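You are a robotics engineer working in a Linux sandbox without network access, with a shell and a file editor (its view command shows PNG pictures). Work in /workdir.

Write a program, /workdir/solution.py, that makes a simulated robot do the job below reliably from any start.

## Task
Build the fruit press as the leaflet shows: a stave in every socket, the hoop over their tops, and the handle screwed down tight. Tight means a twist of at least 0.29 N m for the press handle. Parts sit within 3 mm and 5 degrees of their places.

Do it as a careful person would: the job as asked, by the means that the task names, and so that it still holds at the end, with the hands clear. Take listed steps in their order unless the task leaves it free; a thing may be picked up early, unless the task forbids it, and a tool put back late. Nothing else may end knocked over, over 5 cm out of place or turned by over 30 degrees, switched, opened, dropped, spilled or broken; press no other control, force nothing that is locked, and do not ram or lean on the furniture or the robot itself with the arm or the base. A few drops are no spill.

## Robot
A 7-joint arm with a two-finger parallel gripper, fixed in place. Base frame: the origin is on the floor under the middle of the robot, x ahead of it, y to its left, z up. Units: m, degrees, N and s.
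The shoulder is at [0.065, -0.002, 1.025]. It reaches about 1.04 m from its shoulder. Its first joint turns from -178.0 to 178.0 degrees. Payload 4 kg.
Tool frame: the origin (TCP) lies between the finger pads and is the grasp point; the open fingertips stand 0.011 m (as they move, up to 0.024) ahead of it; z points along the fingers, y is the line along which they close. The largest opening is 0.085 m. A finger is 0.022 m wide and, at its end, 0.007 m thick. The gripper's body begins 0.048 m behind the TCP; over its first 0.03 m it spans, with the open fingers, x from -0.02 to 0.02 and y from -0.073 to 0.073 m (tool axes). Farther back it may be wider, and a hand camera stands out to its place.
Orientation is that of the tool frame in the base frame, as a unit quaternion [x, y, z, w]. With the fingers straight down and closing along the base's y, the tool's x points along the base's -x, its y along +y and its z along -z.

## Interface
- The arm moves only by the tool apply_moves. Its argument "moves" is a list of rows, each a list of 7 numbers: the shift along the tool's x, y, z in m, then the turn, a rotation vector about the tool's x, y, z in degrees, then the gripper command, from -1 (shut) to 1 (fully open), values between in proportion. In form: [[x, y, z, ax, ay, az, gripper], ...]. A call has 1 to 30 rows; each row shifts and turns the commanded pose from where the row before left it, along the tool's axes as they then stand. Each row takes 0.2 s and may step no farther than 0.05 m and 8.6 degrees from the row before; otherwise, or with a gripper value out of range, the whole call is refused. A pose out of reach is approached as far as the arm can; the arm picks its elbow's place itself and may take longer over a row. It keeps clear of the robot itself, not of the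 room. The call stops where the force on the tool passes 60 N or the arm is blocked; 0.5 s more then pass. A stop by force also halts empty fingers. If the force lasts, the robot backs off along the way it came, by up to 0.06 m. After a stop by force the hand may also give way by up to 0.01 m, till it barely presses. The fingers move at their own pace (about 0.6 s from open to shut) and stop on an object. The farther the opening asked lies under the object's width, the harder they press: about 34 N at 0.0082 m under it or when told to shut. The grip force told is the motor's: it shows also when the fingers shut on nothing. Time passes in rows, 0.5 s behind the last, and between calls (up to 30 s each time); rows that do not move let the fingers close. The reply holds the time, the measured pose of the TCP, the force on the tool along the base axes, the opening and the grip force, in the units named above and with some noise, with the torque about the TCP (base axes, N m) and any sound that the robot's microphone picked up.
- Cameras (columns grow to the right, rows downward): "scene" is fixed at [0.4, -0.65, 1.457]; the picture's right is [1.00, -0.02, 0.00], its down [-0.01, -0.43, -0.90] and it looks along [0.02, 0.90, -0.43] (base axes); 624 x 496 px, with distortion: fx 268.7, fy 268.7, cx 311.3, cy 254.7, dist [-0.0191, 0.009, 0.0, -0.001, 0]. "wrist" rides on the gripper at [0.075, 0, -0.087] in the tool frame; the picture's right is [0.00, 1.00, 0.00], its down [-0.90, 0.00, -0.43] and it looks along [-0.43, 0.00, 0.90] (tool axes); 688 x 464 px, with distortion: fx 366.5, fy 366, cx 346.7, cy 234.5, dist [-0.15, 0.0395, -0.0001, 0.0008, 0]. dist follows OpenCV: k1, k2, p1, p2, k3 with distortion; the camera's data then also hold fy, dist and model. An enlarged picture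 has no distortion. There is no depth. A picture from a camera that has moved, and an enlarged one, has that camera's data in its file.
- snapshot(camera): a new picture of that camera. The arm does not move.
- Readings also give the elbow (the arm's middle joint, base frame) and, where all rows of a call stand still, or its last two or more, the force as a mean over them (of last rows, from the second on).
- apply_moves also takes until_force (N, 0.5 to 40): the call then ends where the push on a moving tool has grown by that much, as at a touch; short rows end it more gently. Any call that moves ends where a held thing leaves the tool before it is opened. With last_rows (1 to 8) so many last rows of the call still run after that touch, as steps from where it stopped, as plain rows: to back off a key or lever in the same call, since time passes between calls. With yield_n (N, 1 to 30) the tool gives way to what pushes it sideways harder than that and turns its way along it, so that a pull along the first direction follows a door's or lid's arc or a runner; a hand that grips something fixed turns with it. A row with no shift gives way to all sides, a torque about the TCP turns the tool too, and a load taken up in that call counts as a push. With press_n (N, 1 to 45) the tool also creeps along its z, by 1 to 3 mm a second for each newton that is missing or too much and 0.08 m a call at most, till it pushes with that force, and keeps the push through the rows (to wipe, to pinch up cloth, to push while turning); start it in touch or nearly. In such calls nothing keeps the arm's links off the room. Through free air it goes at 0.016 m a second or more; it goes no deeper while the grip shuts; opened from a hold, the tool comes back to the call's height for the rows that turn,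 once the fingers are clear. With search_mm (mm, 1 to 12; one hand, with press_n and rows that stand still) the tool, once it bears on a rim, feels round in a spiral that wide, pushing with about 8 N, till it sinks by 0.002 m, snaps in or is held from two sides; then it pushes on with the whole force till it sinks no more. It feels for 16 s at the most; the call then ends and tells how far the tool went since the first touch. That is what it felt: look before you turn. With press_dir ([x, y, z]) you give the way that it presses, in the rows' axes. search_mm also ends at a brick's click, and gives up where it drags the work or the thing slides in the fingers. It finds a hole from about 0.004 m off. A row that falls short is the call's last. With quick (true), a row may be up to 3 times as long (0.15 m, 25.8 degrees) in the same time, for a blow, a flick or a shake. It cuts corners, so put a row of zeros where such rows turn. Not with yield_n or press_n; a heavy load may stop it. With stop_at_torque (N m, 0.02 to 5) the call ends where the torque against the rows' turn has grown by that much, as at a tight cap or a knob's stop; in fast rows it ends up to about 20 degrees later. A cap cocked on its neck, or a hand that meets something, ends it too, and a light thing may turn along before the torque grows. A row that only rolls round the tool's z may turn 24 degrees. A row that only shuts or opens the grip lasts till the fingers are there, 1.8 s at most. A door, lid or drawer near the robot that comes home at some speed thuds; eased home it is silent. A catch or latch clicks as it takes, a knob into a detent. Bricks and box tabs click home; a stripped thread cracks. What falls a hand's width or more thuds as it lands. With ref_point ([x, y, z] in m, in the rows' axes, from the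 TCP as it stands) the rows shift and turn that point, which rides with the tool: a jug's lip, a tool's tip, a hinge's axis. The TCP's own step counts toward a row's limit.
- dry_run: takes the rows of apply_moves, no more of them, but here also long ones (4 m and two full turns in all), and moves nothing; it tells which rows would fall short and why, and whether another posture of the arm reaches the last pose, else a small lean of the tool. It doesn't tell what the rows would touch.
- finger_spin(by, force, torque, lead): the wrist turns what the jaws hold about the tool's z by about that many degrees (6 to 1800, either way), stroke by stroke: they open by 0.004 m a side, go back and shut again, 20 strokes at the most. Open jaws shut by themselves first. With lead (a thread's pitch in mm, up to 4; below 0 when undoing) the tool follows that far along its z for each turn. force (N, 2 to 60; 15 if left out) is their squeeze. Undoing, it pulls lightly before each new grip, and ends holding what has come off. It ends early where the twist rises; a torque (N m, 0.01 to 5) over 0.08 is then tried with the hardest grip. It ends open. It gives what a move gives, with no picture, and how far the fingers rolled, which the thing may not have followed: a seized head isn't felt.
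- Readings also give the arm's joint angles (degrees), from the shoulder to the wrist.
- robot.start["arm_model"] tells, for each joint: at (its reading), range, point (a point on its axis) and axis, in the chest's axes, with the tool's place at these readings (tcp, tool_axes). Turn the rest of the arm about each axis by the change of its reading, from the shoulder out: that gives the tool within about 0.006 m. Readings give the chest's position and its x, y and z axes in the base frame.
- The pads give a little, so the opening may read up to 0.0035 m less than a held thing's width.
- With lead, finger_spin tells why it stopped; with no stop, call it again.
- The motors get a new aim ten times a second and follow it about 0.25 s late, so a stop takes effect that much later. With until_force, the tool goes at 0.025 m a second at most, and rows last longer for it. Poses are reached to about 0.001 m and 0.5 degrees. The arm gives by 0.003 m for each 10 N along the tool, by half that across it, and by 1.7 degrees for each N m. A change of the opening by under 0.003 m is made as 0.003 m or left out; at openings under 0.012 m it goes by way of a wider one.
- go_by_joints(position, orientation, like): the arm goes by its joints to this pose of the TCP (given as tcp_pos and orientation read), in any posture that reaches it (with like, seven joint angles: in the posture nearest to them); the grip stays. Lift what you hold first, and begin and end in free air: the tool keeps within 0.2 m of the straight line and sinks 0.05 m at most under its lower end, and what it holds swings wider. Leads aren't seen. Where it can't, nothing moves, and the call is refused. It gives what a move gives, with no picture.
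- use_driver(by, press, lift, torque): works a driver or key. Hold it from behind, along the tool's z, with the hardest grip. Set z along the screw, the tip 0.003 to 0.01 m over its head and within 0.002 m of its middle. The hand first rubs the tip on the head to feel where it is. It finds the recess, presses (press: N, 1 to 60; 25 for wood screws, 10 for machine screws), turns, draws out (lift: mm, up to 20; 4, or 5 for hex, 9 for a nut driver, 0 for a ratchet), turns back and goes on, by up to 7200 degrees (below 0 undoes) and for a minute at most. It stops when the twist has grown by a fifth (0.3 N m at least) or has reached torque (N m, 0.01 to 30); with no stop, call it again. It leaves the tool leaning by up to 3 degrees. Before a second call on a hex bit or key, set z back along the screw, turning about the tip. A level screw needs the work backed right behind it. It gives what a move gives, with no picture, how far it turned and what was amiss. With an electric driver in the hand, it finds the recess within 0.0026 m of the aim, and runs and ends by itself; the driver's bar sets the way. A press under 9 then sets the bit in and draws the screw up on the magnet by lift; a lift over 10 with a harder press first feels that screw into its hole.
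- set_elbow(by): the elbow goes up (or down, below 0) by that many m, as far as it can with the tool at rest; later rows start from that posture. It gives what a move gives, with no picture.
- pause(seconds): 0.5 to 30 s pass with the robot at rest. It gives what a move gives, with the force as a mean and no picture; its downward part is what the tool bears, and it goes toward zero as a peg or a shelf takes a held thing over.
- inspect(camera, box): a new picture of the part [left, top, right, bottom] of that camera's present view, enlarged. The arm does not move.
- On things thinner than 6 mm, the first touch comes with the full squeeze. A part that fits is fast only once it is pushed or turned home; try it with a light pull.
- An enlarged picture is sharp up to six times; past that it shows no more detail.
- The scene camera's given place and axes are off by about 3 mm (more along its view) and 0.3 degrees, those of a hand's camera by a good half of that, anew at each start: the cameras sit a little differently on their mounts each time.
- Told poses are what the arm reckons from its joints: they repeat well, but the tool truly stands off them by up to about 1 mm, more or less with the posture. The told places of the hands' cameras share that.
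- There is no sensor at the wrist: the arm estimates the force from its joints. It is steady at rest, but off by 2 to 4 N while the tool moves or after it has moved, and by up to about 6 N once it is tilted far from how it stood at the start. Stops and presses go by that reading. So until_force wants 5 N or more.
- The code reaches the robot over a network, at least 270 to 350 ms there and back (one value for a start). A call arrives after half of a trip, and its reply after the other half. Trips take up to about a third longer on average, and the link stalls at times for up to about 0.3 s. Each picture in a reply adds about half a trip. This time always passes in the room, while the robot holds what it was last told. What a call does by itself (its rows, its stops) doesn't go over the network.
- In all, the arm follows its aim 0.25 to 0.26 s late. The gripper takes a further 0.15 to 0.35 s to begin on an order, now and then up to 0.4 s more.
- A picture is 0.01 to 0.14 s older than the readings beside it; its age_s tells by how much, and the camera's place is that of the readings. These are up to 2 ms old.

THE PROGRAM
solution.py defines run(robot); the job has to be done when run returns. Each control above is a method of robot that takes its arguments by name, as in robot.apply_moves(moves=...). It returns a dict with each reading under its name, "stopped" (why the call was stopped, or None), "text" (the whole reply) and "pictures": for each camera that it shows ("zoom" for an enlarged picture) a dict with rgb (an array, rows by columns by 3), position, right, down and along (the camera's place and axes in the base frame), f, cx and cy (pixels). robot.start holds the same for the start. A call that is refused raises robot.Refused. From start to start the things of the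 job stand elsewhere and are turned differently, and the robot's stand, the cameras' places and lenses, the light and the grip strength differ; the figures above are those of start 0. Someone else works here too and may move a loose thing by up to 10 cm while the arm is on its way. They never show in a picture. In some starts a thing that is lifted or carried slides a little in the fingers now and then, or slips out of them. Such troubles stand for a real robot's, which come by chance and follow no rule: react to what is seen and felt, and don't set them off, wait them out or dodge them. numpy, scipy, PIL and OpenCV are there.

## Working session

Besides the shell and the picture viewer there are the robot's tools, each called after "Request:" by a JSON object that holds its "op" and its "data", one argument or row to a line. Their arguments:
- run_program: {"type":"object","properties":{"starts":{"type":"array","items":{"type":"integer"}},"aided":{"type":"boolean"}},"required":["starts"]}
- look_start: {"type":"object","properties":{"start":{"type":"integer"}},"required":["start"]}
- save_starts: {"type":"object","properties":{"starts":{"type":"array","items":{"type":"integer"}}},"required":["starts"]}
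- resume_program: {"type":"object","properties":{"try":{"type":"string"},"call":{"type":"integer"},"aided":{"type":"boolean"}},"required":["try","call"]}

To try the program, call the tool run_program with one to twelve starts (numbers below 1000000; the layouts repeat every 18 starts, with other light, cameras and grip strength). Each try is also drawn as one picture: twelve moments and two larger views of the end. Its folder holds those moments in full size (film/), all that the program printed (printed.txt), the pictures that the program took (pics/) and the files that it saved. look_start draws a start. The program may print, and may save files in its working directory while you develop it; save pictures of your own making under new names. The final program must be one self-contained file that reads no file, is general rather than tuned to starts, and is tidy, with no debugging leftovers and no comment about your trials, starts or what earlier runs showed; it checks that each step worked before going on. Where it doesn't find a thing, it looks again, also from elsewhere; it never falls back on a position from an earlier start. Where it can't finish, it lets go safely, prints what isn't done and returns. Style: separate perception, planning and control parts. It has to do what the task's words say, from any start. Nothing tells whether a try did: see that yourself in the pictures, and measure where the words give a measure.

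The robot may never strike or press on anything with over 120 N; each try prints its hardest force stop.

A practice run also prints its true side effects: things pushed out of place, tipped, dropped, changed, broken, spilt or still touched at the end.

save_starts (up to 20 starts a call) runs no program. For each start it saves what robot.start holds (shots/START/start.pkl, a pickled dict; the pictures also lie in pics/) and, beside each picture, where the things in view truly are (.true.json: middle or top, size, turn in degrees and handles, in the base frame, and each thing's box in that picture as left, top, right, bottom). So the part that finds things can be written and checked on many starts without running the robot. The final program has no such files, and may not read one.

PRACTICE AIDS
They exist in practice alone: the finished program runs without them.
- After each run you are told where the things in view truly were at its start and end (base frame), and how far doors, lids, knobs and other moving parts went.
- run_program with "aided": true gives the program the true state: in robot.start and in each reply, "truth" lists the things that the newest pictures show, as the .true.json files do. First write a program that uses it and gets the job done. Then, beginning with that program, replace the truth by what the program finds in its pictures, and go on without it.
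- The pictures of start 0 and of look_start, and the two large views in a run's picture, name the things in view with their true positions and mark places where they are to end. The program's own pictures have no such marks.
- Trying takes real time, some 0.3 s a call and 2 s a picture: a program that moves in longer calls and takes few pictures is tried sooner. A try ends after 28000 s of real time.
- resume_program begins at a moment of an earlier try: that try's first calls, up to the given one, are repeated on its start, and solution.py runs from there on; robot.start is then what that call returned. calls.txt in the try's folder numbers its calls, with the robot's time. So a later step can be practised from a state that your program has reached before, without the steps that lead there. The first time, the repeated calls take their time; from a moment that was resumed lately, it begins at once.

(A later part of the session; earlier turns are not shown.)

```bash
cd /workdir; cat src/3_planning.py
```

```text
# =====================================================================================
# Planning
# =====================================================================================

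class Kinematics:
    """The arm's joints, and its postures with the elbow straight up."""

    def __init__(self, start):
        model = start["arm_model"]
        points = np.array(model["point"]) + start["chest position"]
        self.shoulder = np.array([points[0, 0], points[0, 1], points[1, 2]])
        self.upper = np.linalg.norm(points[3] - points[1])
        self.fore = np.linalg.norm(points[5] - points[3])
        self.hand = np.linalg.norm(np.array(model["tcp"]) - model["point"][5])
        limits = np.array(model["range"])
        self.low = limits[:, 0] + [10, 10, 10, 10, 15, 6, 12]
        self.high = limits[:, 1] - [10, 10, 10, 6, 15, 6, 12]

    def chain(self, q):
        """The tool's pose and the elbow's place at the joint angles q."""
        axes = turn(Z * q[0]) @ turn(Y * q[1])
        elbow = self.shoulder + axes[:, 2] * self.upper
        axes = axes @ turn(-Z * q[2]) @ turn(Y * q[3])
        wrist = elbow + axes[:, 2] * self.fore
        axes = axes @ turn(-Z * q[4]) @ turn(Y * q[5]) @ turn(Z * (180 - q[6]))
        return pose(wrist + axes[:, 2] * self.hand, axes), elbow

    def postures(self, tool):
        """The joint angles, within their limits and short of the camera's mast, that bring the tool to a pose."""
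        wrist = tool[:3, 3] - self.hand * tool[:3, 2] - self.shoulder
        out = np.hypot(*wrist[:2])
        cosine = (wrist @ wrist - self.upper ** 2 - self.fore ** 2) / (2 * self.upper * self.fore)
        if abs(cosine) > 1 or out < 0.2:
            return []
        bend = np.arccos(cosine)
        pitch = np.arctan2(out, wrist[2]) - np.arctan2(self.fore * np.sin(bend), self.upper + self.fore * cosine)
        arm = [bearing(wrist), np.degrees(pitch), 0.0, np.degrees(bend)]
        if arm[0] > np.interp(arm[1], (15, 45), (90, 107)):
            return []
        m = (turn(Z * arm[0]) @ turn(Y * (arm[1] + arm[3]))).T @ tool[:3, :3] @ turn(Z * 180)
        a, b, c = np.degrees([-np.arctan2(m[1, 2], m[0, 2]), np.arccos(np.clip(m[2, 2], -1, 1)),
                              -np.arctan2(m[2, 1], -m[2, 0])])
        both = np.array([arm + [a, b, c], arm + [wrap(a + 180), -b, wrap(c + 180)]])
        return [q for q in both if b > 12 and (q > self.low).all() and (q < self.high).all()]

    def follow(self, q, tools):
        """The postures along a row of tool poses, from q on without a jump; or None."""
        track = []
        for tool in tools:
            q = min(self.postures(tool), key=lambda option: abs(option - q).max(), default=None)
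            if q is None or (track and abs(q - track[-1]).max() > 50):
                return None
            track.append(q)
        return track

    @staticmethod
    def strain(q):
        """Grows as a posture nears the robot's back, a stretched arm, a straight wrist or a joint's end."""
        over = [2 * (abs(q[0]) - 78), 35 - q[3], q[3] - 125, (abs(q[4]) - 80) / 2,
                30 - abs(q[5]), abs(q[5]) - 100, (abs(q[6]) - 130) / 2]
        return float(np.sum(np.maximum(over, 0) ** 2)) / 400

    @staticmethod
    def effort(a, b):
        return float(np.linalg.norm((a - b) * [1, 1, 0.5, 1, 0.5, 0.5, 0.4])) / 100


class Obstacles:
    """Everything that the hand has to keep clear of, as points."""
    AMPLE = 0.04

    def __init__(self, world, but=None):
        self.table, self.leaflet = world.table, world.leaflet
        things = [t for t in world.loose if t is not but] + world.press_parts()
        clouds = [apply(world.pan, skin(None))] + [apply(t.frame, skin(t.kind)) for t in things]
        if world.leaflet is not None:
            half = LEAFLET_WIDTH / 2 + 0.02
            sheet = [(u * LEAFLET_DEPTH - 0.015, y, u * (LEAFLET_HEIGHT + 0.015))
                     for u in np.linspace(0, 1, 20) for y in np.linspace(-half, half, 28)]
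            clouds.append(apply(world.leaflet, sheet))
        self.points = np.vstack(clouds)
        self.tall = self.points[self.points[:, 2] > self.table + 0.12]

    def room(self, tool, solids):
        """The least distance from solids that ride with the tool to any thing."""
        if self.leaflet is not None:
            if apply(inverse(self.leaflet) @ tool, [[0, 0, -0.31], [0.05, 0, -0.1]])[:, 0].max() > LEAFLET_DEPTH:
                return -1.0
        extent = solid_vertices(solids)[0]
        local = (self.points - tool[:3, 3]) @ tool[:3, :3]
        local = local[((local > extent.min(0) - self.AMPLE) & (local < extent.max(0) + self.AMPLE)).all(1)]
        return min([self.AMPLE] + [solid.distance(local).min() for solid in solids if len(local)])

    def headroom(self, tool, solids):
        """The height of the solids over the table."""
        vertices, margins = solid_vertices(solids)
        return (vertices @ tool[2, :3] - margins).min() + tool[2, 3] - self.table

    def forearm_room(self, elbow, wrist):
        along = np.clip((self.tall - elbow) @ (wrist - elbow) / np.sum((wrist - elbow) ** 2), 0, 1)
        return np.linalg.norm(self.tall - elbow - np.outer(along, wrist - elbow), axis=1).min() - 0.06


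@lru_cache(maxsize=64)
def solid_vertices(solids):
    vertices = [solid.vertices() for solid in solids]
    return np.vstack(vertices), np.concatenate([np.full(len(v), s.margin) for v, s in zip(vertices, solids)])


@dataclass(eq=False)
class Approach:
    """Tool poses that lead in straight lines from an entry in free air to the work; q is the entry's posture."""
    way: list
    opening: float
    cost: float
    q: np.ndarray = None

    @property
    def entry(self):
        return self.way[0]

    @property
    def tool(self):
        return self.way[-1]


def descent(tool, offset):
    return [shifted(tool, offset * share) for share in (1, 0.7, 0.3, 0)]


def retreat(tool):
    """Where the hand goes when it has let go of something on the table."""
    return shifted(tool @ pose(-Z * 0.04), Z * 0.04)


def pinch(point, heading, tilt, width, floor):
    """The tool pose whose pads meet over point, with the fingers' lowest corner at the height floor."""
    axes, inset = attitude(heading, tilt), 0.010
    rise = inset * np.cos(np.radians(tilt)) + PAD_HALF_WIDTH * abs(np.sin(np.radians(tilt)))
    return pose(np.array([point[0], point[1], floor + rise]) - axes[:, 2] * (fingertip(width) - inset), axes)


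def poke(point, heading, tilt):
    """The tool pose whose shut fingers bear on point, flat or with their lower edge."""
    return pose(point, attitude(heading, tilt)) @ pose((PAD_HALF_WIDTH * np.sign(tilt), 0, -fingertip(0.0)))


class Planner:
    """Chooses grasps, places, viewpoints and the ways between them."""
    HEADINGS = np.arange(-180, 180, 15.0)
    ANY_TILT = {tilt: abs(tilt) / 40 for tilt in (0, 15, -15, 30, -30, 45, 60, 70)}

    def __init__(self, kinematics, world):
        self.kin, self.world = kinematics, world
        self.barred = []

    def allowed(self, q):
        """Whether a posture is unlike all those that the arm has lately failed to get to."""
        return all(self.kin.effort(q, other) > 0.12 for other in self.barred)

    def order_of_work(self):
        """The parts in the pan's frame, in the leaflet's order; each half of the staves from its far end on."""
        parts = [Thing(PLATE, pose(Z * PAN_FLOOR))]
        parts += [Thing(BLOCK, pose(Z * (PAN_FLOOR + PLATE_HEIGHT + i * BLOCK_HEIGHT))) for i in range(BLOCK.count)]
        source = (np.mean([t.middle for t in self.world.of_kind(STAVE)] or [self.kin.shoulder], 0) + self.kin.shoulder) / 2
        for half in ([9, 10, 11, 0, 1, 2], [3, 4, 5, 6, 7, 8]):
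            ends = [np.linalg.norm(apply(self.world.pan, socket_pose(i)[:3, 3]) - source) for i in half]
            parts += [Thing(STAVE, socket_pose(i)) for i in (half if ends[0] > ends[-1] else half[::-1])]
        return parts + [Thing(HOOP, pose(Z * HOOP_SEAT)), Thing(COLLAR, pose(Z * (HANDLE_SEAT - COLLAR_HEIGHT))),
                        Thing(HANDLE, pose(Z * (HANDLE_SEAT + THREAD_LENGTH - THREAD_PITCH / 2)))]

    # ---- choosing among tool poses

    def choose(self, options, q, obstacles, load=(), least=0.002, useful=None, ample=0.012):
        """The cheapest of the Approaches that is within reach, clear by least, and useful; or None.

        Less than ample room round the hand adds to the cost.
        """
        ranked = []
        for option in options:
            for start in filter(self.allowed, self.kin.postures(option.entry)):
                track = self.kin.follow(start, option.way)
                if track:
                    total = option.cost + self.kin.effort(q, start) + max(map(self.kin.strain, track))
                    ranked.append(Approach(option.way, option.opening, total, start))
        best = None
        for option in sorted(ranked, key=lambda each: each.cost):
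            if best is not None and option.cost >= best.cost:
                break
            hand = hand_solids(option.opening)
            if obstacles.headroom(option.tool, hand[8:]) < 0.003 or obstacles.headroom(option.tool, hand[:8:4]) < 0:
                continue
            room = min(obstacles.room(tool, hand) for tool in option.way)
            if room < least or (load and obstacles.room(option.entry, load) < 0.002):
                continue
            option.cost += 3 * max(1 - room / ample, 0) ** 2
            if (best is None or option.cost < best.cost) and (useful is None or useful(option)):
                best = option
        return best

    def is_clear(self, tool, opening):
        """Whether the hand is well clear of all things at a pose and with an opening."""
        return Obstacles(self.world).room(tool, hand_solids(opening)) > 0.015

    def viewpoint(self, target, distance, q, gap, held=None, headings=None, wanted_slant=0):
        """A pose from which the hand camera sees target, past what is held, at about that distance and slant."""
        options = []
        for heading in self.HEADINGS if headings is None else headings:
            for slant, far in itertools.product(range(wanted_slant - 10, 60, 10), (1.0, 0.85, 0.7)):
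                axes = attitude(heading, slant + (7 if held else 17))
                camera = target - attitude(heading, slant)[:, 2] * distance * far
                aside = 0 if headings is None else abs(heading - headings[0]) / 30
                options.append(Approach([pose(camera - axes @ CAMERA_PLACE, axes)], gap,
                                        ((slant - wanted_slant) / 25) ** 2 + 4 * (1 - far) + aside))
        return self.choose(options, q, Obstacles(self.world), part_solids(held.kind, held.frame) if held else (), 0.025)

    # ---- grasps

    def fetch(self, kind, tilts, q):
        """Which loose part to go for and the plan for it: to "use" it, or first to "move" or to "drag" it.

        Parts that have fallen, or lie where the growing press will be in the way, come first.
        """
        world = self.world
        means = {"use": lambda t: None if world.askew(t) else self.grasp(t, tilts, q),
                 "move": lambda t: self.grasp(t, self.ANY_TILT, q), "drag": lambda t: self.drag(t, q)}
        things = world.of_kind(kind)
        nook = world.pan[:3, 3] + unit((world.pan[:3, 3] - self.kin.shoulder) * [1, 1, 0]) * 0.03
        upright = [t for t in things if lean(t.frame) < 20]
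        urgent = [t for t in things if world.askew(t) or np.linalg.norm(t.middle - nook) < 0.14]
        for among, hows in ((upright, ["use"]), (urgent, means), (things, means)):
            for how in hows:
                plans = [(how, plan, t) for t in among for plan in [means[how](t)] if plan]
                if plans:
                    return min(plans, key=lambda each: each[1].cost + 6 * np.linalg.norm(each[2].middle - nook))
        return None, None, None

    def grasp(self, thing, tilts, q, obstacles=None):
        """How to take a loose part, with a hold that lets it be put down; tilts maps the hand's tilts to costs."""
        kind, options = thing.kind, []
        top, askew = np.vstack(thing.pieces())[:, 2].max(), self.world.askew(thing)
        for rest in kind.rests:
            sample = Thing(kind, resting(kind, rest, np.zeros(3), 0.0))
            motion = thing.frame @ inverse(sample.frame)
            for tool, opening, cost in self._grasps(sample, tilts) if lean(motion) < (110 if askew else 20) else ():
                tool = motion @ tool
                across = tool[:3, 1]
                if abs(across[2]) < 0.72 and tool[2, 2] < -0.3:
                    up = unit(Z - across * across[2]) * (top - tool[2, 3] + 0.059)
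                    options.append(Approach(descent(tool, up), opening, cost + 3 * across[2] ** 2))
        return self.choose(options, q, obstacles or Obstacles(self.world, but=thing), least=0.0015)

    def _grasps(self, thing, tilts):
        """Tool poses, openings and costs for a part that rests at the origin."""
        kind, middle = thing.kind, thing.middle
        if kind is STAVE and abs(thing.frame[2, 2]) > 0.7:
            for side in (0, 180):
                yield pinch(middle, bearing(thing.frame[:3, 0]) + side, 0, STAVE_THICK, STAVE_LENGTH - 0.017), 0.036, 0.0
        elif kind is STAVE:
            width = STAVE_WIDTH if abs(thing.frame[2, 1]) > 0.7 else STAVE_THICK
            for end, (tilt, cost), back, play in itertools.product(
                    (1, -1), tilts.items(), (0.022, 0.010, 0.034, 0.048, 0.058), (0.014, 0.008)):
                along = thing.frame[:3, 2] * end
                yield (pinch(middle - along * back, bearing(along), tilt, width, 0.002), width + play,
                       cost + 40 * abs(back - 0.022) + 80 * (0.014 - play))
        elif kind is HOOP:
            for heading, (tilt, cost), side in itertools.product(self.HEADINGS, tilts.items(), (90, -90)):
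                wall = middle + direction(heading + side) * (HOOP_OUTER + HOOP_INNER) / 2
                yield pinch(wall, heading, tilt, kind.grip_width, 0.003), kind.grip_width + 0.022, cost
        else:
            floor = {PLATE: 0.016, BLOCK: 0.014, COLLAR: 0.002, HANDLE: 0.005}[kind]
            headings = (0, 180) if kind is HANDLE else self.HEADINGS
            for heading, (tilt, cost), play in itertools.product(headings, tilts.items(), (0.018, 0.010)):
                yield (pinch(middle, heading, tilt, kind.grip_width, floor), kind.grip_width + play,
                       cost + 60 * (0.018 - play))

    def usable_tilts(self, seat, rise, tilts, q):
        """Those of the tilts with which the hand can also bring a round part down to its seat, with their costs.

        A tilt that leaves the part no room to turn a little between the pads costs more.
        """
        def usable(tilt):
            tool, _, _ = next(self._grasps(Thing(seat.kind, pose()), {tilt: 0.0}))
            return self.placement(Thing(seat.kind, inverse(tool)), seat.frame, Z * rise, self.HEADINGS, q)

        return {tilt: tilt / 40 + (0.0 if usable(tilt - 5) else 0.6) for tilt in tilts if usable(tilt)}

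    def way_out(self, held, tool, q):
        """Poses by which a part that was just gripped gets clear: straight up, or first out from under something."""
        obstacles, load = Obstacles(self.world), part_solids(held.kind, held.frame)
        solids = load + hand_solids(held.kind.grip_width)
        needed = min(obstacles.room(tool, solids), 0) - 0.002
        ways = []
        for aside in [0 * X] + [direction(a) * far + Z * 0.004 for far in (0.03, 0.07) for a in range(0, 360, 30)]:
            corner = shifted(tool, aside)
            tops = [shifted(corner, Z * up) for up in (0.04, 0.08, 0.12, 0.15)]
            top = next((at for at in tops if obstacles.room(at, load) > 0.01), tops[-1])
            way = between(tool, corner, 5) + between(corner, top, 12)
            ways.append([corner, top] if aside.any() else [top])
            if self.kin.follow(q, way) and all(obstacles.room(at, solids) > needed for at in way):
                return ways[-1]
        return ways[0]

    def drag(self, thing, q):
        """How to drag a part that cannot be taken where it lies to where it can, with the shut fingers on its top."""
        world, obstacles = self.world, Obstacles(self.world, but=thing)
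        touches = [Approach(descent(poke(point, heading, tilt), Z * 0.06), 0.0,
                            tilt / 30 + 15 * np.linalg.norm(point - thing.middle))
                   for point in self._top_points(thing) if point[2] < world.table + 0.055
                   for heading in self.HEADINGS for tilt in (0, 15, 30, 45, 60)]
        touch = self.choose(touches, q, obstacles)
        if touch is None:
            return None
        body = part_solids(thing.kind, thing.frame)
        needed = min(obstacles.room(pose(), body), 0.004) - 0.002
        options = []
        for ahead, length in itertools.product(direction(self.HEADINGS), (0.04, 0.07, 0.1, 0.14)):
            end = thing.middle + ahead * length
            if world.on_table(end) > min(world.on_table(thing.middle), 0.0) - 0.02:
                scrapes = sum(obstacles.room(pose(ahead * s), body) < needed for s in np.arange(0.01, length, 0.01))
                way = touch.way + between(touch.tool, shifted(touch.tool, ahead * length), 4)
                options.append(Approach(way, 0.0, 10 * length + scrapes - 40 * obstacles.room(pose(ahead * length), body)))

        def useful(option):
            moved = Thing(thing.kind, shifted(thing.frame, 0.8 * (option.tool - touch.tool)[:3, 3]))
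            return self.grasp(moved, self.ANY_TILT, q, obstacles)

        return self.choose(options, q, obstacles, useful=useful)

    def pan_pull(self):
        """The shift that brings the pan's farthest socket within reach of the upright hand; None if it is so."""
        wrist = self.world.pan[:3, 3] + Z * (RING_TOP + STAVE_LENGTH + 0.01 + self.kin.hand) - self.kin.shoulder
        beyond = np.hypot(*wrist[:2]) + SOCKET_CIRCLE - np.sqrt((self.kin.upper + self.kin.fore) ** 2 - wrist[2] ** 2)
        beyond += FURTHER  #DEV
        return -unit(wrist * [1, 1, 0]) * min(beyond + 0.012, 0.04) if beyond > 0.005 else None

    def spindle_grasp(self, q):
        """How to take the bare spindle low down, from the side."""
        tools = [pinch(self.world.pan[:3, 3], heading, tilt, 2 * SPINDLE_RADIUS, self.world.table + RING_TOP + 0.008)
                 for heading in self.HEADINGS for tilt in (45, 55)]
        return self.choose([Approach(descent(tool, -0.07 * tool[:3, 2]), 0.04, 0.0) for tool in tools], q,
                           Obstacles(self.world))

    @staticmethod
    def _top_points(thing):
        if thing.kind is HOOP:
            return apply(thing.frame, circle((HOOP_INNER + HOOP_OUTER) / 2, HOOP_HEIGHT, 8))
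        if thing.kind is STAVE:
            half = abs(thing.frame[2, :2]) @ [STAVE_WIDTH, STAVE_THICK] / 2
            return [thing.middle + thing.frame[:3, 2] * s + Z * half for s in (0, 0.03, -0.03, 0.055, -0.055)]
        return [np.r_[thing.middle[:2], apply(thing.frame, skin(thing.kind))[:, 2].max()]]

    # ---- places

    def placement(self, held, seat, offset, yaws, q, opening=None):
        """How to bring a held part onto its seat from that offset, turned by any of the yaws.

        A stave may lean toward the robot within its socket's play, which brings the far sockets within reach.
        """
        foot = seat[:3, 3]
        hinge = unit(np.cross(Z, self.kin.shoulder - foot))
        leans = ((0, 0), (0, 3), (1, 5), (2, 6), (2.5, 8)) if held.kind is STAVE else ((0, 0),)
        options = []
        for yaw, (seated, hovering) in itertools.product(yaws, leans):
            tool = seat @ pose(rotation=turn(Z * yaw)) @ inverse(held.frame)
            entry = shifted(turned_about(foot, hinge * hovering) @ tool, seat[:3, :3] @ offset)
            way = [entry] + descent(turned_about(foot, hinge * seated) @ tool, offset * Z)[1:]
            options.append(Approach(way, opening or held.kind.grip_width + 0.012, 0.7 * seated + 0.03 * hovering))
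        return self.choose(options, q, Obstacles(self.world), part_solids(held.kind, held.frame))

    def free_spots(self, near, wanted, count=10):
        """Bare places on the table with their costs: near the given points, with the wanted room around."""
        obstacles = Obstacles(self.world)
        low, high = self.world.area[:, 0].min(0), self.world.area[:, 0].max(0)
        spots = []
        for x, y in itertools.product(np.arange(low[0], high[0], 0.03), np.arange(low[1], high[1], 0.03)):
            spot = np.array([x, y, self.world.table])
            inside, out = self.world.on_table(spot), np.linalg.norm((spot - self.kin.shoulder)[:2])
            if inside > 0.02 and 0.33 < out < 0.68:
                room = np.linalg.norm(obstacles.points[:, :2] - spot[:2], axis=1).min()
                way = sum(np.linalg.norm((spot - point)[:2]) for point in near)
                if room > 0.4 * wanted:
                    spots.append((2 * way + 4 * max(1 - room / wanted, 0) + 15 * max(0.08 - inside, 0), spot))
        chosen = []
        for cost, spot in sorted(spots, key=lambda pair: pair[0]):
            if len(chosen) < count and all(np.linalg.norm(spot - other) > 0.05 for _, other in chosen):
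                chosen.append((cost, spot))
        return chosen

    def standing_place(self, held, q):
        """Where and how to stand a held stave on its end, with little wood behind it for the camera."""
        here = self.kin.chain(q)[0][:3, 3]
        wood = np.array([t.middle for t in self.world.loose] + [self.world.pan[:3, 3]] * 4)
        options = []
        for (cost, spot), yaw in itertools.product(self.free_spots([here, self.world.pan[:3, 3]], 0.08), self.HEADINGS):
            tool = pose(spot, turn(Z * yaw)) @ inverse(held.frame)
            behind = (wood - spot) @ turn(Z * bearing(tool[:3, 2]))
            clutter = np.sum((behind[:, 0] > 0) & (abs(behind[:, 1]) < 0.07 + 0.15 * behind[:, 0]))
            options.append(Approach(descent(tool, Z * 0.025), 0.05, cost + 0.15 * clutter))
        return self.choose(options, q, Obstacles(self.world), part_solids(STAVE, held.frame), 0.006, self.can_leave, 0.04)

    def can_leave(self, plan):
        return self.kin.follow(plan.q, [plan.tool, retreat(plan.tool)])

    def handier_place(self, held, tilts, q, gap):
        """Where and how to put a held part down so that it can be taken again with one of the tilts."""
        here, obstacles = self.kin.chain(q)[0][:3, 3], Obstacles(self.world)
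        kind, load = held.kind, part_solids(held.kind, held.frame)
        rests = [rest for rest in kind.rests if rest[2] @ held.frame[2, :3] < -0.3]
        options = []
        for (cost, spot), yaw, rest in itertools.product(self.free_spots([here], 0.13), self.HEADINGS, rests):
            tool = resting(kind, turn(Z * yaw) @ rest, spot, self.world.table) @ inverse(held.frame)
            if obstacles.room(tool, load) > 0.015:
                options.append(Approach(descent(tool, Z * 0.03), gap + 0.016, cost))

        def useful(plan):
            return self.can_leave(plan) and self.grasp(Thing(kind, plan.tool @ held.frame), tilts, plan.q, obstacles)

        return self.choose(options, q, obstacles, load, 0.004, useful)

    def any_place(self, held, q, gap):
        """A way down to the barest place on the table, with the hand tilted as it is and from well above."""
        here, obstacles = self.kin.chain(q)[0], Obstacles(self.world)
        options = []
        for (cost, spot), yaw in itertools.product(self.free_spots([], 0.16), self.HEADINGS):
            tool = pose(spot, turn(Z * yaw) @ here[:3, :3])
            tool = shifted(tool, Z * (0.005 - obstacles.headroom(tool, hand_solids(gap + 0.016))))
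            options.append(Approach(descent(tool, Z * (held.kind.height + 0.04)), gap + 0.016, cost))
        return self.choose(options, q, obstacles)

    # ---- ways

    def route(self, q, goal, solids, carrying=False):
        """Stops (tool pose, posture) that lead by straight joint moves from q to an Approach's entry; or None."""
        obstacles = Obstacles(self.world)
        stops = [(self.kin.chain(q)[0], q), (goal.entry, goal.q)]
        for share in (0, 1, 0.5):
            like = q + (goal.q - q) * share
            tool = self.kin.chain(like)[0]
            inward = unit((self.kin.shoulder - tool[:3, 3]) * [1, 1, 0])
            shifts = [Z * up + inward * back for up in (0.04, 0.09, 0.15, 0.22) for back in (0, 0.12)]
            shifts += [turn(Z * a) @ inward * 0.09 + Z * 0.018 for a in range(0, 360, 30)]
            for via in (shifted(tool, shift) for shift in shifts):
                stops += [(via, track[0]) for track in [self.kin.follow(like, [via])] if track]
            for shoulder, elbow in ((12, 0), (24, 0), (15, 20), (30, 15)):
                raised = like - [0, shoulder, like[2], elbow, 0, 0, 0]
                if abs(raised[5]) > 15 and raised[3] > 25:
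                    stops.append((self.kin.chain(raised)[0], raised))
        rooms = [self._room_at(obstacles, posture, solids) for _, posture in stops]
        lengths = np.array([[0.4 + self.kin.effort(qa, qb) + 2 * np.linalg.norm((a - b)[:3, 3])
                             for b, qb in stops] for a, qa in stops])
        for i, (tool, posture) in enumerate(stops[2:], 2):
            if rooms[i] < 0.012 or not self.allowed(posture):
                lengths[:, i] = np.inf
            elif carrying:
                lengths[:, i] += 30 * max(0.03 - self.world.on_table(tool[:3, 3]), 0)
        checked = set()
        for _ in range(400):
            path = shortest_path(lengths)
            if path is None:
                return None
            leg = next((leg for leg in zip(path, path[1:]) if leg not in checked), None)
            if leg is None:
                return [stops[i] for i in path[1:]]
            checked.add(leg)
            if not self._leg_clear(obstacles, *(stops[i][1] for i in leg), *(rooms[i] for i in leg), solids):
                lengths[leg] = np.inf
        return None

    def _room_at(self, obstacles, q, solids):
        tool, elbow = self.kin.chain(q)
        return min(obstacles.room(tool, solids), obstacles.headroom(tool, solids),
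                   obstacles.forearm_room(elbow, apply(tool, -Z * self.kin.hand)))

    def _leg_clear(self, obstacles, a, b, room_a, room_b, solids):
        count = 3 + int(self.kin.effort(a, b) * 70)
        shares = np.linspace(0, 1, count + 1)
        places = np.array([self.kin.chain(a + (b - a) * s)[0][:3, 3] for s in shares])
        for i in sorted(range(1, count), key=lambda k: k * 0.618 % 1):
            from_a, to_b = np.linalg.norm(places[i] - places[[0, -1]], axis=1)
            needed = min(0.022, room_a - 0.003 + 0.12 * from_a, room_b - 0.003 + 0.12 * to_b)
            if self._room_at(obstacles, a + (b - a) * shares[i], solids) < needed:
                return False
        return True


def shortest_path(lengths):
    """The shortest way from node 0 to node 1 through a matrix of lengths, or None."""
    best = np.full(len(lengths), np.inf)
    best[0] = 0.0
    before = np.zeros(len(lengths), int)
    for _ in range(6):
        through = best[:, None] + lengths
        better = through.min(0) < best
        before[better], best[better] = through.argmin(0)[better], through.min(0)[better]
    if np.isinf(best[1]):
        return None
    path = [1]
    while path[0] != 0:
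        path.insert(0, int(before[path[0]]))
    return path
```

```bash
cd /workdir; cp -r src src_bak7; sed -n 215,345p src/1_geometry.py; sed -n 405,437p src/2_perception.py; sed -n 475,493p src/2_perception.py; sed -n 531,590p src/2_perception.py; sed -n 283,306p src/5_job.py
```

```text
@lru_cache(maxsize=None)
def _hand_solids(gap_mm):
    g, tip = gap_mm / 2, fingertip(gap_mm * MM) / MM
    solids = []
    for s in (-1, 1):
        solids += [Solid.between((-11, s * g, tip - 6), (11, s * (g + 7), tip)),
                   Solid.between((-11, s * g, tip - 38), (11, s * (g + 12), tip - 6)),
                   Solid.between((-14, s * g, tip - 50), (14, s * (g + 26), tip - 34)),
                   Solid.between((-19, s * g / 2, tip - 66), (19, s * min(g + 39.5, 73), tip - 48))]
    span = 58 + 0.36 * g
    return tuple(solids + [
        Solid.between((-20, -span, -94), (20, span, -42)),
        Solid.between((-39, -39, -130), (39, 39, -92), round=True, margin=0.003),
        Solid.between((-47, -47, -310), (47, 47, -130), round=True, margin=0.005),
        Solid(pose((0.0715, 0, -0.090), turn(-Y * 25.5)), np.array([0.0105, 0.022, 0.0115]), margin=0.005),
        Solid.between((30, -9, -116), (62, 9, -92), margin=0.003),
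        Solid.between((-51, -18, -109), (-28, 18, -75), margin=0.004),
        Solid.between((30, -48, -153), (72, 48, -124), margin=0.005)])


def hand_solids(gap):
    """The gripper, its cameras and the wrist, in the tool frame."""
    return _hand_solids(int(round(gap / MM)))


def hand_in_sight(gap):
    """The convex pieces of the gripper that its own camera sees, in the tool frame."""
    g, tip = gap / 2 / MM, fingertip(gap) / MM
    finger = [corners((-11, g, tip - 38), (11, g + 7.5, tip)),
              np.vstack([corners((-8, g + 6, tip - 10), (8, g + 10, tip - 8)),
                         corners((-8, g + 6, tip - 38), (8, g + 15, tip - 26))]),
              np.vstack([corners((-14, g + 3, tip - 46), (17, g + 15, tip - 38)),
                         corners((-14, 12, -70), (19.5, 20, -60))]),
              np.vstack([corners((-12, g + 10, tip - 52), (12, g + 31, tip - 42)),
                         corners((-12, 40, -75), (12, 56 + 0.4 * g, -65))])]
    return [corners((-17, -40, -70), (17, 40, -51)) * MM] + [p * [1, s, 1] * MM for p in finger for s in (-1, 1)]


def part_solids(kind, frame):
    """A part's pieces as solids, with the part at the given pose."""
    solids = []
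    for piece in kind.pieces:
        low, high = piece.min(0), piece.max(0)
        solids.append(Solid(frame @ pose((low + high) / 2), (high - low) / 2, round=len(piece) > 16))
    return tuple(solids)


@lru_cache(maxsize=None)
def skin(kind):
    """Points about 6 mm apart on a part's surface; with no kind, on the pan's."""
    def tube(inner, outer, low, high):
        rings = [(r, z) for r in spaced(inner, outer) for z in (low, high)]
        rings += [(outer, z) for z in spaced(low, high)[1:-1]]
        return [circle(r, z, max(1, int(r / MM))) for r, z in rings]

    def spaced(low, high):
        return np.linspace(low, high, 2 + int((high - low) / 0.0065))

    if kind is None:
        return np.vstack(tube(0.09, PAN_RADIUS, PAN_LEGS, RIM_TOP) + tube(0.055, RING_RADIUS, RING_TOP, RING_TOP)
                         + tube(0, SPINDLE_RADIUS, PAN_FLOOR, SPINDLE_TOP)
                         + [circle(PAN_RADIUS, 0.012, 90), corners((-0.123, -0.005, 0.02), (-0.11, 0.005, 0.042))])
    if kind in (STAVE, HANDLE):
        low, high = np.vstack(kind.pieces).min(0), np.vstack(kind.pieces).max(0)
        return np.array(list(itertools.product(*map(spaced, low, high))))
    if kind is PLATE:
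        return np.vstack(tube(0.02, kind.radius, 0, 0.014) + tube(kind.bore, 0.02, 0.014, kind.height))
    return np.vstack(tube(kind.bore, kind.radius, 0, kind.height))


@dataclass(eq=False)
class Thing:
    """A part at a pose. Of two sightings the one with the lower doubt is kept."""
    kind: Kind
    frame: np.ndarray
    doubt: float = 0.0

    @property
    def middle(self):
        return apply(self.frame, self.kind.middle)

    def pieces(self):
        """Convex pieces that together fill the part."""
        return [apply(self.frame, piece) for piece in (HOOP_SECTORS if self.kind is HOOP else self.kind.pieces)]

    def flipped(self):
        """The same part with its other end called its foot."""
        return Thing(self.kind, self.frame @ turned_about(self.kind.middle, X * 180), self.doubt)

    def right_way_up(self):
        return self.flipped() if len(self.kind.rests) > 1 and self.frame[2, 2] < 0 else self


def all_pieces(things):
    return [piece for thing in things for piece in thing.pieces()]


def resting(kind, rotation, middle, table):
    """The pose of a part that lies on the table with its middle over the given point."""
    frame = pose(middle - rotation @ kind.middle, rotation)
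    return shifted(frame, Z * (table - min(apply(frame, piece)[:, 2].min() for piece in kind.pieces)))


def settled(thing, table):
    """A part's pose if it settled on the table, on the nearest of its rests."""
    kind, rotation = thing.kind, thing.frame[:3, :3]
    up = max((rotation @ rest[2] for rest in kind.rests), key=lambda v: v[2])
    level = turn(unit(np.cross(up, Z) + X * 1e-9) * np.degrees(np.arccos(np.clip(up[2], -1, 1))))
    return resting(kind, level @ rotation, thing.middle, table)


def askew(thing, table):
    """Whether a part is propped up on something or has fallen over."""
    return abs(apply(settled(thing, table) - thing.frame, np.vstack(thing.kind.pieces))[:, 2]).max() > 0.007


# ------------------------------------------------------------------ loose parts

def guesses(view, colour, border, table):
    """The parts and poses that could account for a patch, judged by its size; the likelier ones first."""
    def lying(kind, height, rotation):
        middle, _, _, angle = footprint(view, border, table + height / 2)
        return kind, resting(kind, turn(Z * angle) @ rotation, middle, table)

    _, length, width, _ = footprint(view, border, table + 0.012)
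    upright, on_side = np.eye(3), turn(Y * 90)
    if colour == "red" and 0.085 < length < 0.14 and 0.022 < width < 0.06:
        yield lying(HANDLE, 0.034, upright)
    if colour != "wood":
        return
    if 0.09 < length < 0.15 and 0.009 < width < 0.042:
        yield lying(STAVE, STAVE_THICK, on_side @ turn(Z * 90))
        yield lying(STAVE, STAVE_WIDTH, on_side)
    if 0.092 < length < 0.135 and 0.07 < width:
        yield lying(PLATE, 0.014, upright)
    if 0.045 < length < 0.105 and 0.036 < width < 0.068:
        yield lying(BLOCK, BLOCK_HEIGHT, upright)
    if 0.027 < length < 0.052 and 0.025 < width < 0.04:
        yield lying(COLLAR, COLLAR_HEIGHT, upright)


def sighting(view, kind, frame, hidden, reach):
    """Fits a guessed part to the picture; gives it as a Thing, and the share of its outline that matches."""
    middle = apply(frame, kind.middle)
    spread = (30, 30, 30 if kind in (STAVE, HANDLE) or lean(frame) > 45 else 0.01)
    frame, close, sought = fit_outline([(view, hidden)], kind, slid(frame, middle), spread, reach)
    share, sight = close[0] / max(sought[0], 20), view.place - middle
    return Thing(kind, frame, float(sight @ sight / max(sight[2] * share, 0.001))), share

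def find_things(view, table, hidden):
    """The loose parts that lie on the table in plain sight."""
    things = []
    for colour in ("wood", "red"):
        for patch, border in blobs(view.colour_mask(colour) & (hidden == 0), 80):
            best = None
            for kind, frame in guesses(view, colour, border, table):
                thing, share = sighting(view, kind, frame, hidden, 0.008)
                drawn = view.cover(thing.pieces()) & (hidden == 0)
                overlap = (drawn & patch).sum() / (drawn | patch).sum()
                if share > 0.6 and overlap > 0.75 and (best is None or share + overlap > best[0] + 0.12):
                    best = share + overlap, thing
            if best:
                cut_off = view.sample(hidden, view.project(np.vstack(best[1].pieces())), outside=1.0).mean()
                best[1].doubt *= 1 + 4 * cut_off
                things.append(best[1])
    hoop = find_hoop(view, table, hidden)
    return things + [hoop] if hoop else things

def fit_freely(sights, pan, thing):
    """Fits a part in any pose to several pictures. Gives it, and the numbers of matching and of sought points."""
    sights = [(view, hidden | hidden_by_pan(view, pan, thing)) for view, hidden in sights]
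    fit = fit_outline(sights, thing.kind, tumbled(thing.frame, thing.middle), (10,) * 6, 0.006)
    free = Thing(thing.kind, fit[0])
    if free.middle[2] < pan[2, 3] + 0.07:
        level = fit_outline(sights, thing.kind, slid(settled(free, pan[2, 3]), free.middle), (10,) * 3, 0.003)
        if not askew(free, pan[2, 3]) or level[1].sum() > 0.92 * fit[1].sum():
            fit = level[0], np.maximum(level[1], fit[1]), np.maximum(level[2], fit[2])
    return Thing(thing.kind, fit[0], 0.3), *fit[1:]


def likely_poses(sights, pan, kind, near):
    """Poses in which a part would show its colour in all pictures that can see it, by a random climb."""
    maps = [cv2.GaussianBlur(np.where(hidden, 0, np.where(view.colour_mask(kind.colour), 1, -2)).astype(np.float32),
                             (0, 0), 1.0) for view, hidden in sights]

    def evidence(points):
        return np.array([view.sample(image, view.project(points)) * ~behind_pan(view, pan, points)
                         for (view, _), image in zip(sights, maps)])

    def merit(places, turns):
        points = places[:, None] + body @ turns.as_matrix().transpose(0, 2, 1)
        return np.where(points[..., 2] > pan[2, 3] - 0.001, evidence(points).sum(0), -2.0).mean(1)

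    axis = np.arange(-0.25, 0.25, 0.007)
    grid = np.stack(np.meshgrid(near[0] + axis, near[1] + axis, pan[2, 3] + np.arange(0.005, 0.21, 0.007)), -1)
    votes = evidence(grid)
    seeds = grid[((votes > 0.5).sum(0) >= 2) & (votes.min(0) > -0.5)]
    if len(seeds) < 4:
        return []
    chance, count = np.random.default_rng(0), 400
    body = 0.9 * (chance.choice(skin(kind), 50) - kind.middle)
    places, turns = chance.choice(seeds, count), Rotation.from_quat(chance.normal(size=(count, 4)))
    merits = merit(places, turns)
    for step, size in enumerate(np.geomspace(1, 0.08, 150)):
        if step % 30 == 29:
            best = np.argsort(-merits)[:len(merits) // 2]
            places, turns, merits = places[best], turns[best], merits[best]
        jumps = chance.normal(size=(len(merits), 6)) * (chance.random((len(merits), 6)) < 0.4) * size
        new = places + turns.apply(jumps[:, :3] * 0.025), turns * Rotation.from_rotvec(jumps[:, 3:] * 0.7)
        better = (tried := merit(*new)) > merits
        places, merits = np.where(better[:, None], new[0], places), np.maximum(tried, merits)
        turns = Rotation.from_quat(np.where(better[:, None], new[1].as_quat(), turns.as_quat()))
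    best = np.argsort(-merits)[:5]
    log("  hunt", kind.name, len(seeds), merits[best], (places[best[0]] * 1000).round())  #DEV
    return [pose(places[i], turns[i].as_matrix()) @ pose(-kind.middle) for i in best if merits[i] > 0.25]


def find_stray(sights, pan, kind, near):
    """A part of a kind that lies, leans or stands anyhow near a point, outside the hidden pixels; or None."""
    fits = [fit_freely(sights, pan, Thing(kind, frame @ pose(rotation=turn(Z * roll))))
            for frame in likely_poses(sights, pan, kind, near) for roll in ((0, 45, 90, 135) if kind is STAVE else (0,))]
    if not fits:
        return None
    thing, close, sought = fit_freely(sights, pan, max(fits, key=lambda fit: 2 * fit[1].sum() - fit[2].sum())[0])
    log("  stray", P(thing.frame), close, sought)  #DEV
    return thing if close.sum() > 0.6 * sought.sum() and np.sum(close > 12) >= 2 else None


            raise Setback(f"the {thing.kind.name} met something before the table")
        self.release(plan.opening)
        self.world.add(thing)
        self.arm.line(retreat(self.arm.aim))

    def lay_aside(self):
        """Lowers the held part, however it sits in the fingers, onto a bare place and lets go. Gives the place."""
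        plan = self.planner.any_place(self.held, self.arm.q, self.arm.gap)
        self.travel(plan)
        self.arm.line(plan.tool, speed=0.02, until_force=6)
        place = self.in_hand().middle
        log("aside", P(self.in_hand().frame))  #DEV
        self.release(plan.opening)
        self.arm.line(retreat(self.arm.aim))
        return place

    def bring(self, seat, offset, yaws, opening=None):
        """Carries the held part to an offset from a seat in the pan's frame, and checks pan and hold there.

        Gives the seat in the base frame, turned by the chosen one of the yaws, and the opening to let go with.
        """
        world = self.world
        for located in (False, True):
            plan = self.planner.placement(self.held, world.pan @ seat, offset, yaws, self.arm.q, opening)
```

```bash
cd /workdir; cat dev/x2.py dev/sub.py dev/mk.sh; sed -n 611,674p src/2_perception.py; grep -h -A1 "bring handle" runs/03[18]_start*/log.txt | grep hold | awk '{print $NF}' | tr '\n' ' '; grep -h -A3 "  started" runs/03[18]_start*/log.txt | grep -E "started|confirm" | cut -d']' -f2- | cut -c1-40 | paste - - 
```

```text
LIMIT=99
def run(robot):
    job=begin(robot,'/workdir/runs/023_start7/state_setback481.pkl',7)
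    job.attempt(job.install,job.world.due)
def sub(p,old,new):
    s=open(p).read(); assert s.count(old)==1,(p,old,s.count(old)); open(p,'w').write(s.replace(old,new))
def swap(p,first,after,new):
    s=open(p).read(); i=s.index(first); j=s.index(after,i+1) if after else len(s); open(p,'w').write(s[:i]+new+s[j:])
G,P,L,C,J=[f'/workdir/src/{n}.py' for n in ('1_geometry','2_perception','3_planning','4_control','5_job')]
#!/bin/bash
cd /workdir; cat src/[0-9]_*.py dev/hooks.py dev/$1.py > solution.py; python3 -c "import solution"; python3 dev/names.py
def fit_hold(view, held, enough=0.92):
    """The held part's pose in the tool frame, and the share of its edges that match.

    It can only have slid over the pads, likeliest downward, or turned between them.
    That is looked into unless enough of its edges are where they were.
    """
    kind, hidden = held.kind, view.hidden()
    pads = Z * (fingertip(view.gap) - 0.01)
    down = unit(-view.tool[2, :3] * [1, 0, 1])
    spread = (2, 0.5, 2, 2, 3, 2) if kind is HOOP else (2, 0.5, 2, 0.5, 3, 0.5)
    sags = np.outer((0, 2, 4, 6, 8) if kind is HOOP else 0, unit(np.cross(held.middle * Y, down)))
    wood = (view.channel("wood") > 0.05).astype(np.uint8)

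    def pose_of(x):
        return view.tool @ tumbled(held.frame, pads)(x)

    def telling(pixels, normals):
        return (1 - view.sample(hidden, pixels, outside=1.0)) * (0.15 + abs(normals[:, 1]))

    def refined(start):
        x = np.zeros(6)
        for reach in (3 if kind is STAVE else 2, 1):
            frame = pose_of(start + x)
            edges = find_edges(view, None, frame, *sharp_edges(view, kind, frame), reach, hidden)
            if len(edges.points) < 15:
                return start, 0.0
            x = solve(lambda v: edges.misfit(view, pose_of(start + v)), x, spread, (reach + 1) / 2)
        frame = pose_of(start + x)
        points, normals = sharp_edges(view, kind, frame)
        close = abs(edges.misfit(view, frame)) < 1.2
        if kind is STAVE:
            close &= view.sample(wood, edges.pixels - 4 * edges.normals) > 0.5
        sought = telling(view.project(apply(frame, points)), normals).sum()
        return start + x, telling(edges.pixels, edges.normals)[close].sum() / sought

    def merit(fit):
        x, share = fit
        sunk = max(x[:3] @ down, 0)
        return share - 0.015 * np.sqrt(sunk) - 0.03 * np.sqrt(abs(x - np.r_[down * sunk, 0, 0, 0]).sum())

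    def best_starts(slides, angles, count):
        starts = []
        for angle in angles:
            frame = pose_of(np.r_[0, 0, 0, 0, angle, 0])
            points, normals = sharp_edges(view, kind, frame)
            pixels = view.project(apply(frame, points) + (slides @ view.tool[:3, :3].T * MM)[:, None])
            weight, contrast = telling(pixels, normals), view.contrast(pixels, normals)
            if kind is STAVE:
                contrast *= view.sample(wood, pixels - 4 * normals)
            score = (weight * contrast / (contrast + 0.012)).sum(1) / (weight.sum(1) + 3)
            starts.append((score.max(), np.r_[slides[score.argmax()], 0, angle, 0]))
        return [x for _, x in sorted(starts, key=lambda start: -start[0])[:count]]

    fits = [refined(np.zeros(6))]
    if fits[0][1] < enough:
        fits += [refined(np.r_[down * sunk, sag]) for sunk in range(2, 16, 2) for sag in sags]
    if max(fits, key=merit)[1] < min(enough, 0.8):
        sight = unit(pads - CAMERA_PLACE)
        slides = np.array([np.cross(Y, sight) * across + sight * deep
                           for across in np.arange(-12, 12.1, 0.5) for deep in np.arange(-9, 12.1, 1.5)])
        fits += map(refined, best_starts(slides, np.arange(-20, 20.1, 0.5 if kind is STAVE else 2.0), 6))
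    x, share = max(fits, key=merit)
    return inverse(view.tool) @ pose_of(x), share

0.86 0.93 0.96 0.94 0.91 0.93 0.83 0.93 0.91 0.9 0.93 0.96 0.81 0.93 0.91 0.92 0.9 0.97 0.96 0.88 0.84 0.71 0.87 0.91    started [0.4 0.8 7. ] yaw 179.8 lean 	   confirm 0.86
   started [ 0.6 -2.2  7. ] yaw 179.8 le	   confirm 0.93
   started [ 1.2 -0.7  6.8] yaw -179.8 l	   confirm 0.94
   started [-0.1  1.7  6.6] yaw 179.9 le	   confirm 0.91
   started [0.5 0.  7. ] yaw 180.0 lean 	   confirm 0.97
   started [-0.4 -1.   7.9] yaw 179.9 le	   confirm 0.93
   started [-0.8  0.4  4.5] yaw 180.0 le	   confirm 0.94
   started [-0.3 -1.3  7. ] yaw 179.8 le	   confirm 0.93
   started [ 1.2 -1.4  6.9] yaw 179.6 le	   confirm 0.91
   started [-0.1 -1.7  7.6] yaw 179.8 le	   confirm 0.9
   started [ 1.5 -0.1  7.3] yaw -179.7 l	   confirm 0.95
   started [ 1.1 -1.4  7. ] yaw 179.7 le	   confirm 0.97
   started [0.4 1.  7.1] yaw -180.0 lean	   confirm 0.87
   started [-1.4 -1.2  7.5] yaw 179.6 le	   confirm 0.96
   started [-1.8 -3.1  7.3] yaw 180.0 le	   confirm 0.91
   started [ 1. -1.  6.] yaw 179.7 lean 	   confirm 0.94
   started [0.7 0.3 7.3] yaw 180.0 lean 	   confirm 0.9
   started [-0.6 -1.6  9.4] yaw -179.6 l	   confirm 0.8
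   started [-2.4 -0.3  7.4] yaw 179.8 le	   confirm 0.9
   started [-2.   1.3  6.7] yaw 179.9 le	   confirm 0.81
   started [ 0.3 -1.5  6.5] yaw 180.0 le	   confirm 0.8
   started [1.8 0.8 2.1] yaw 179.7 lean 	   confirm 0.43
   started [-2.5 -0.8  6.7] yaw 179.8 le	   confirm 0.92
   started [ 0.3 -1.4  7.2] yaw -179.8 l	   confirm 0.86
```

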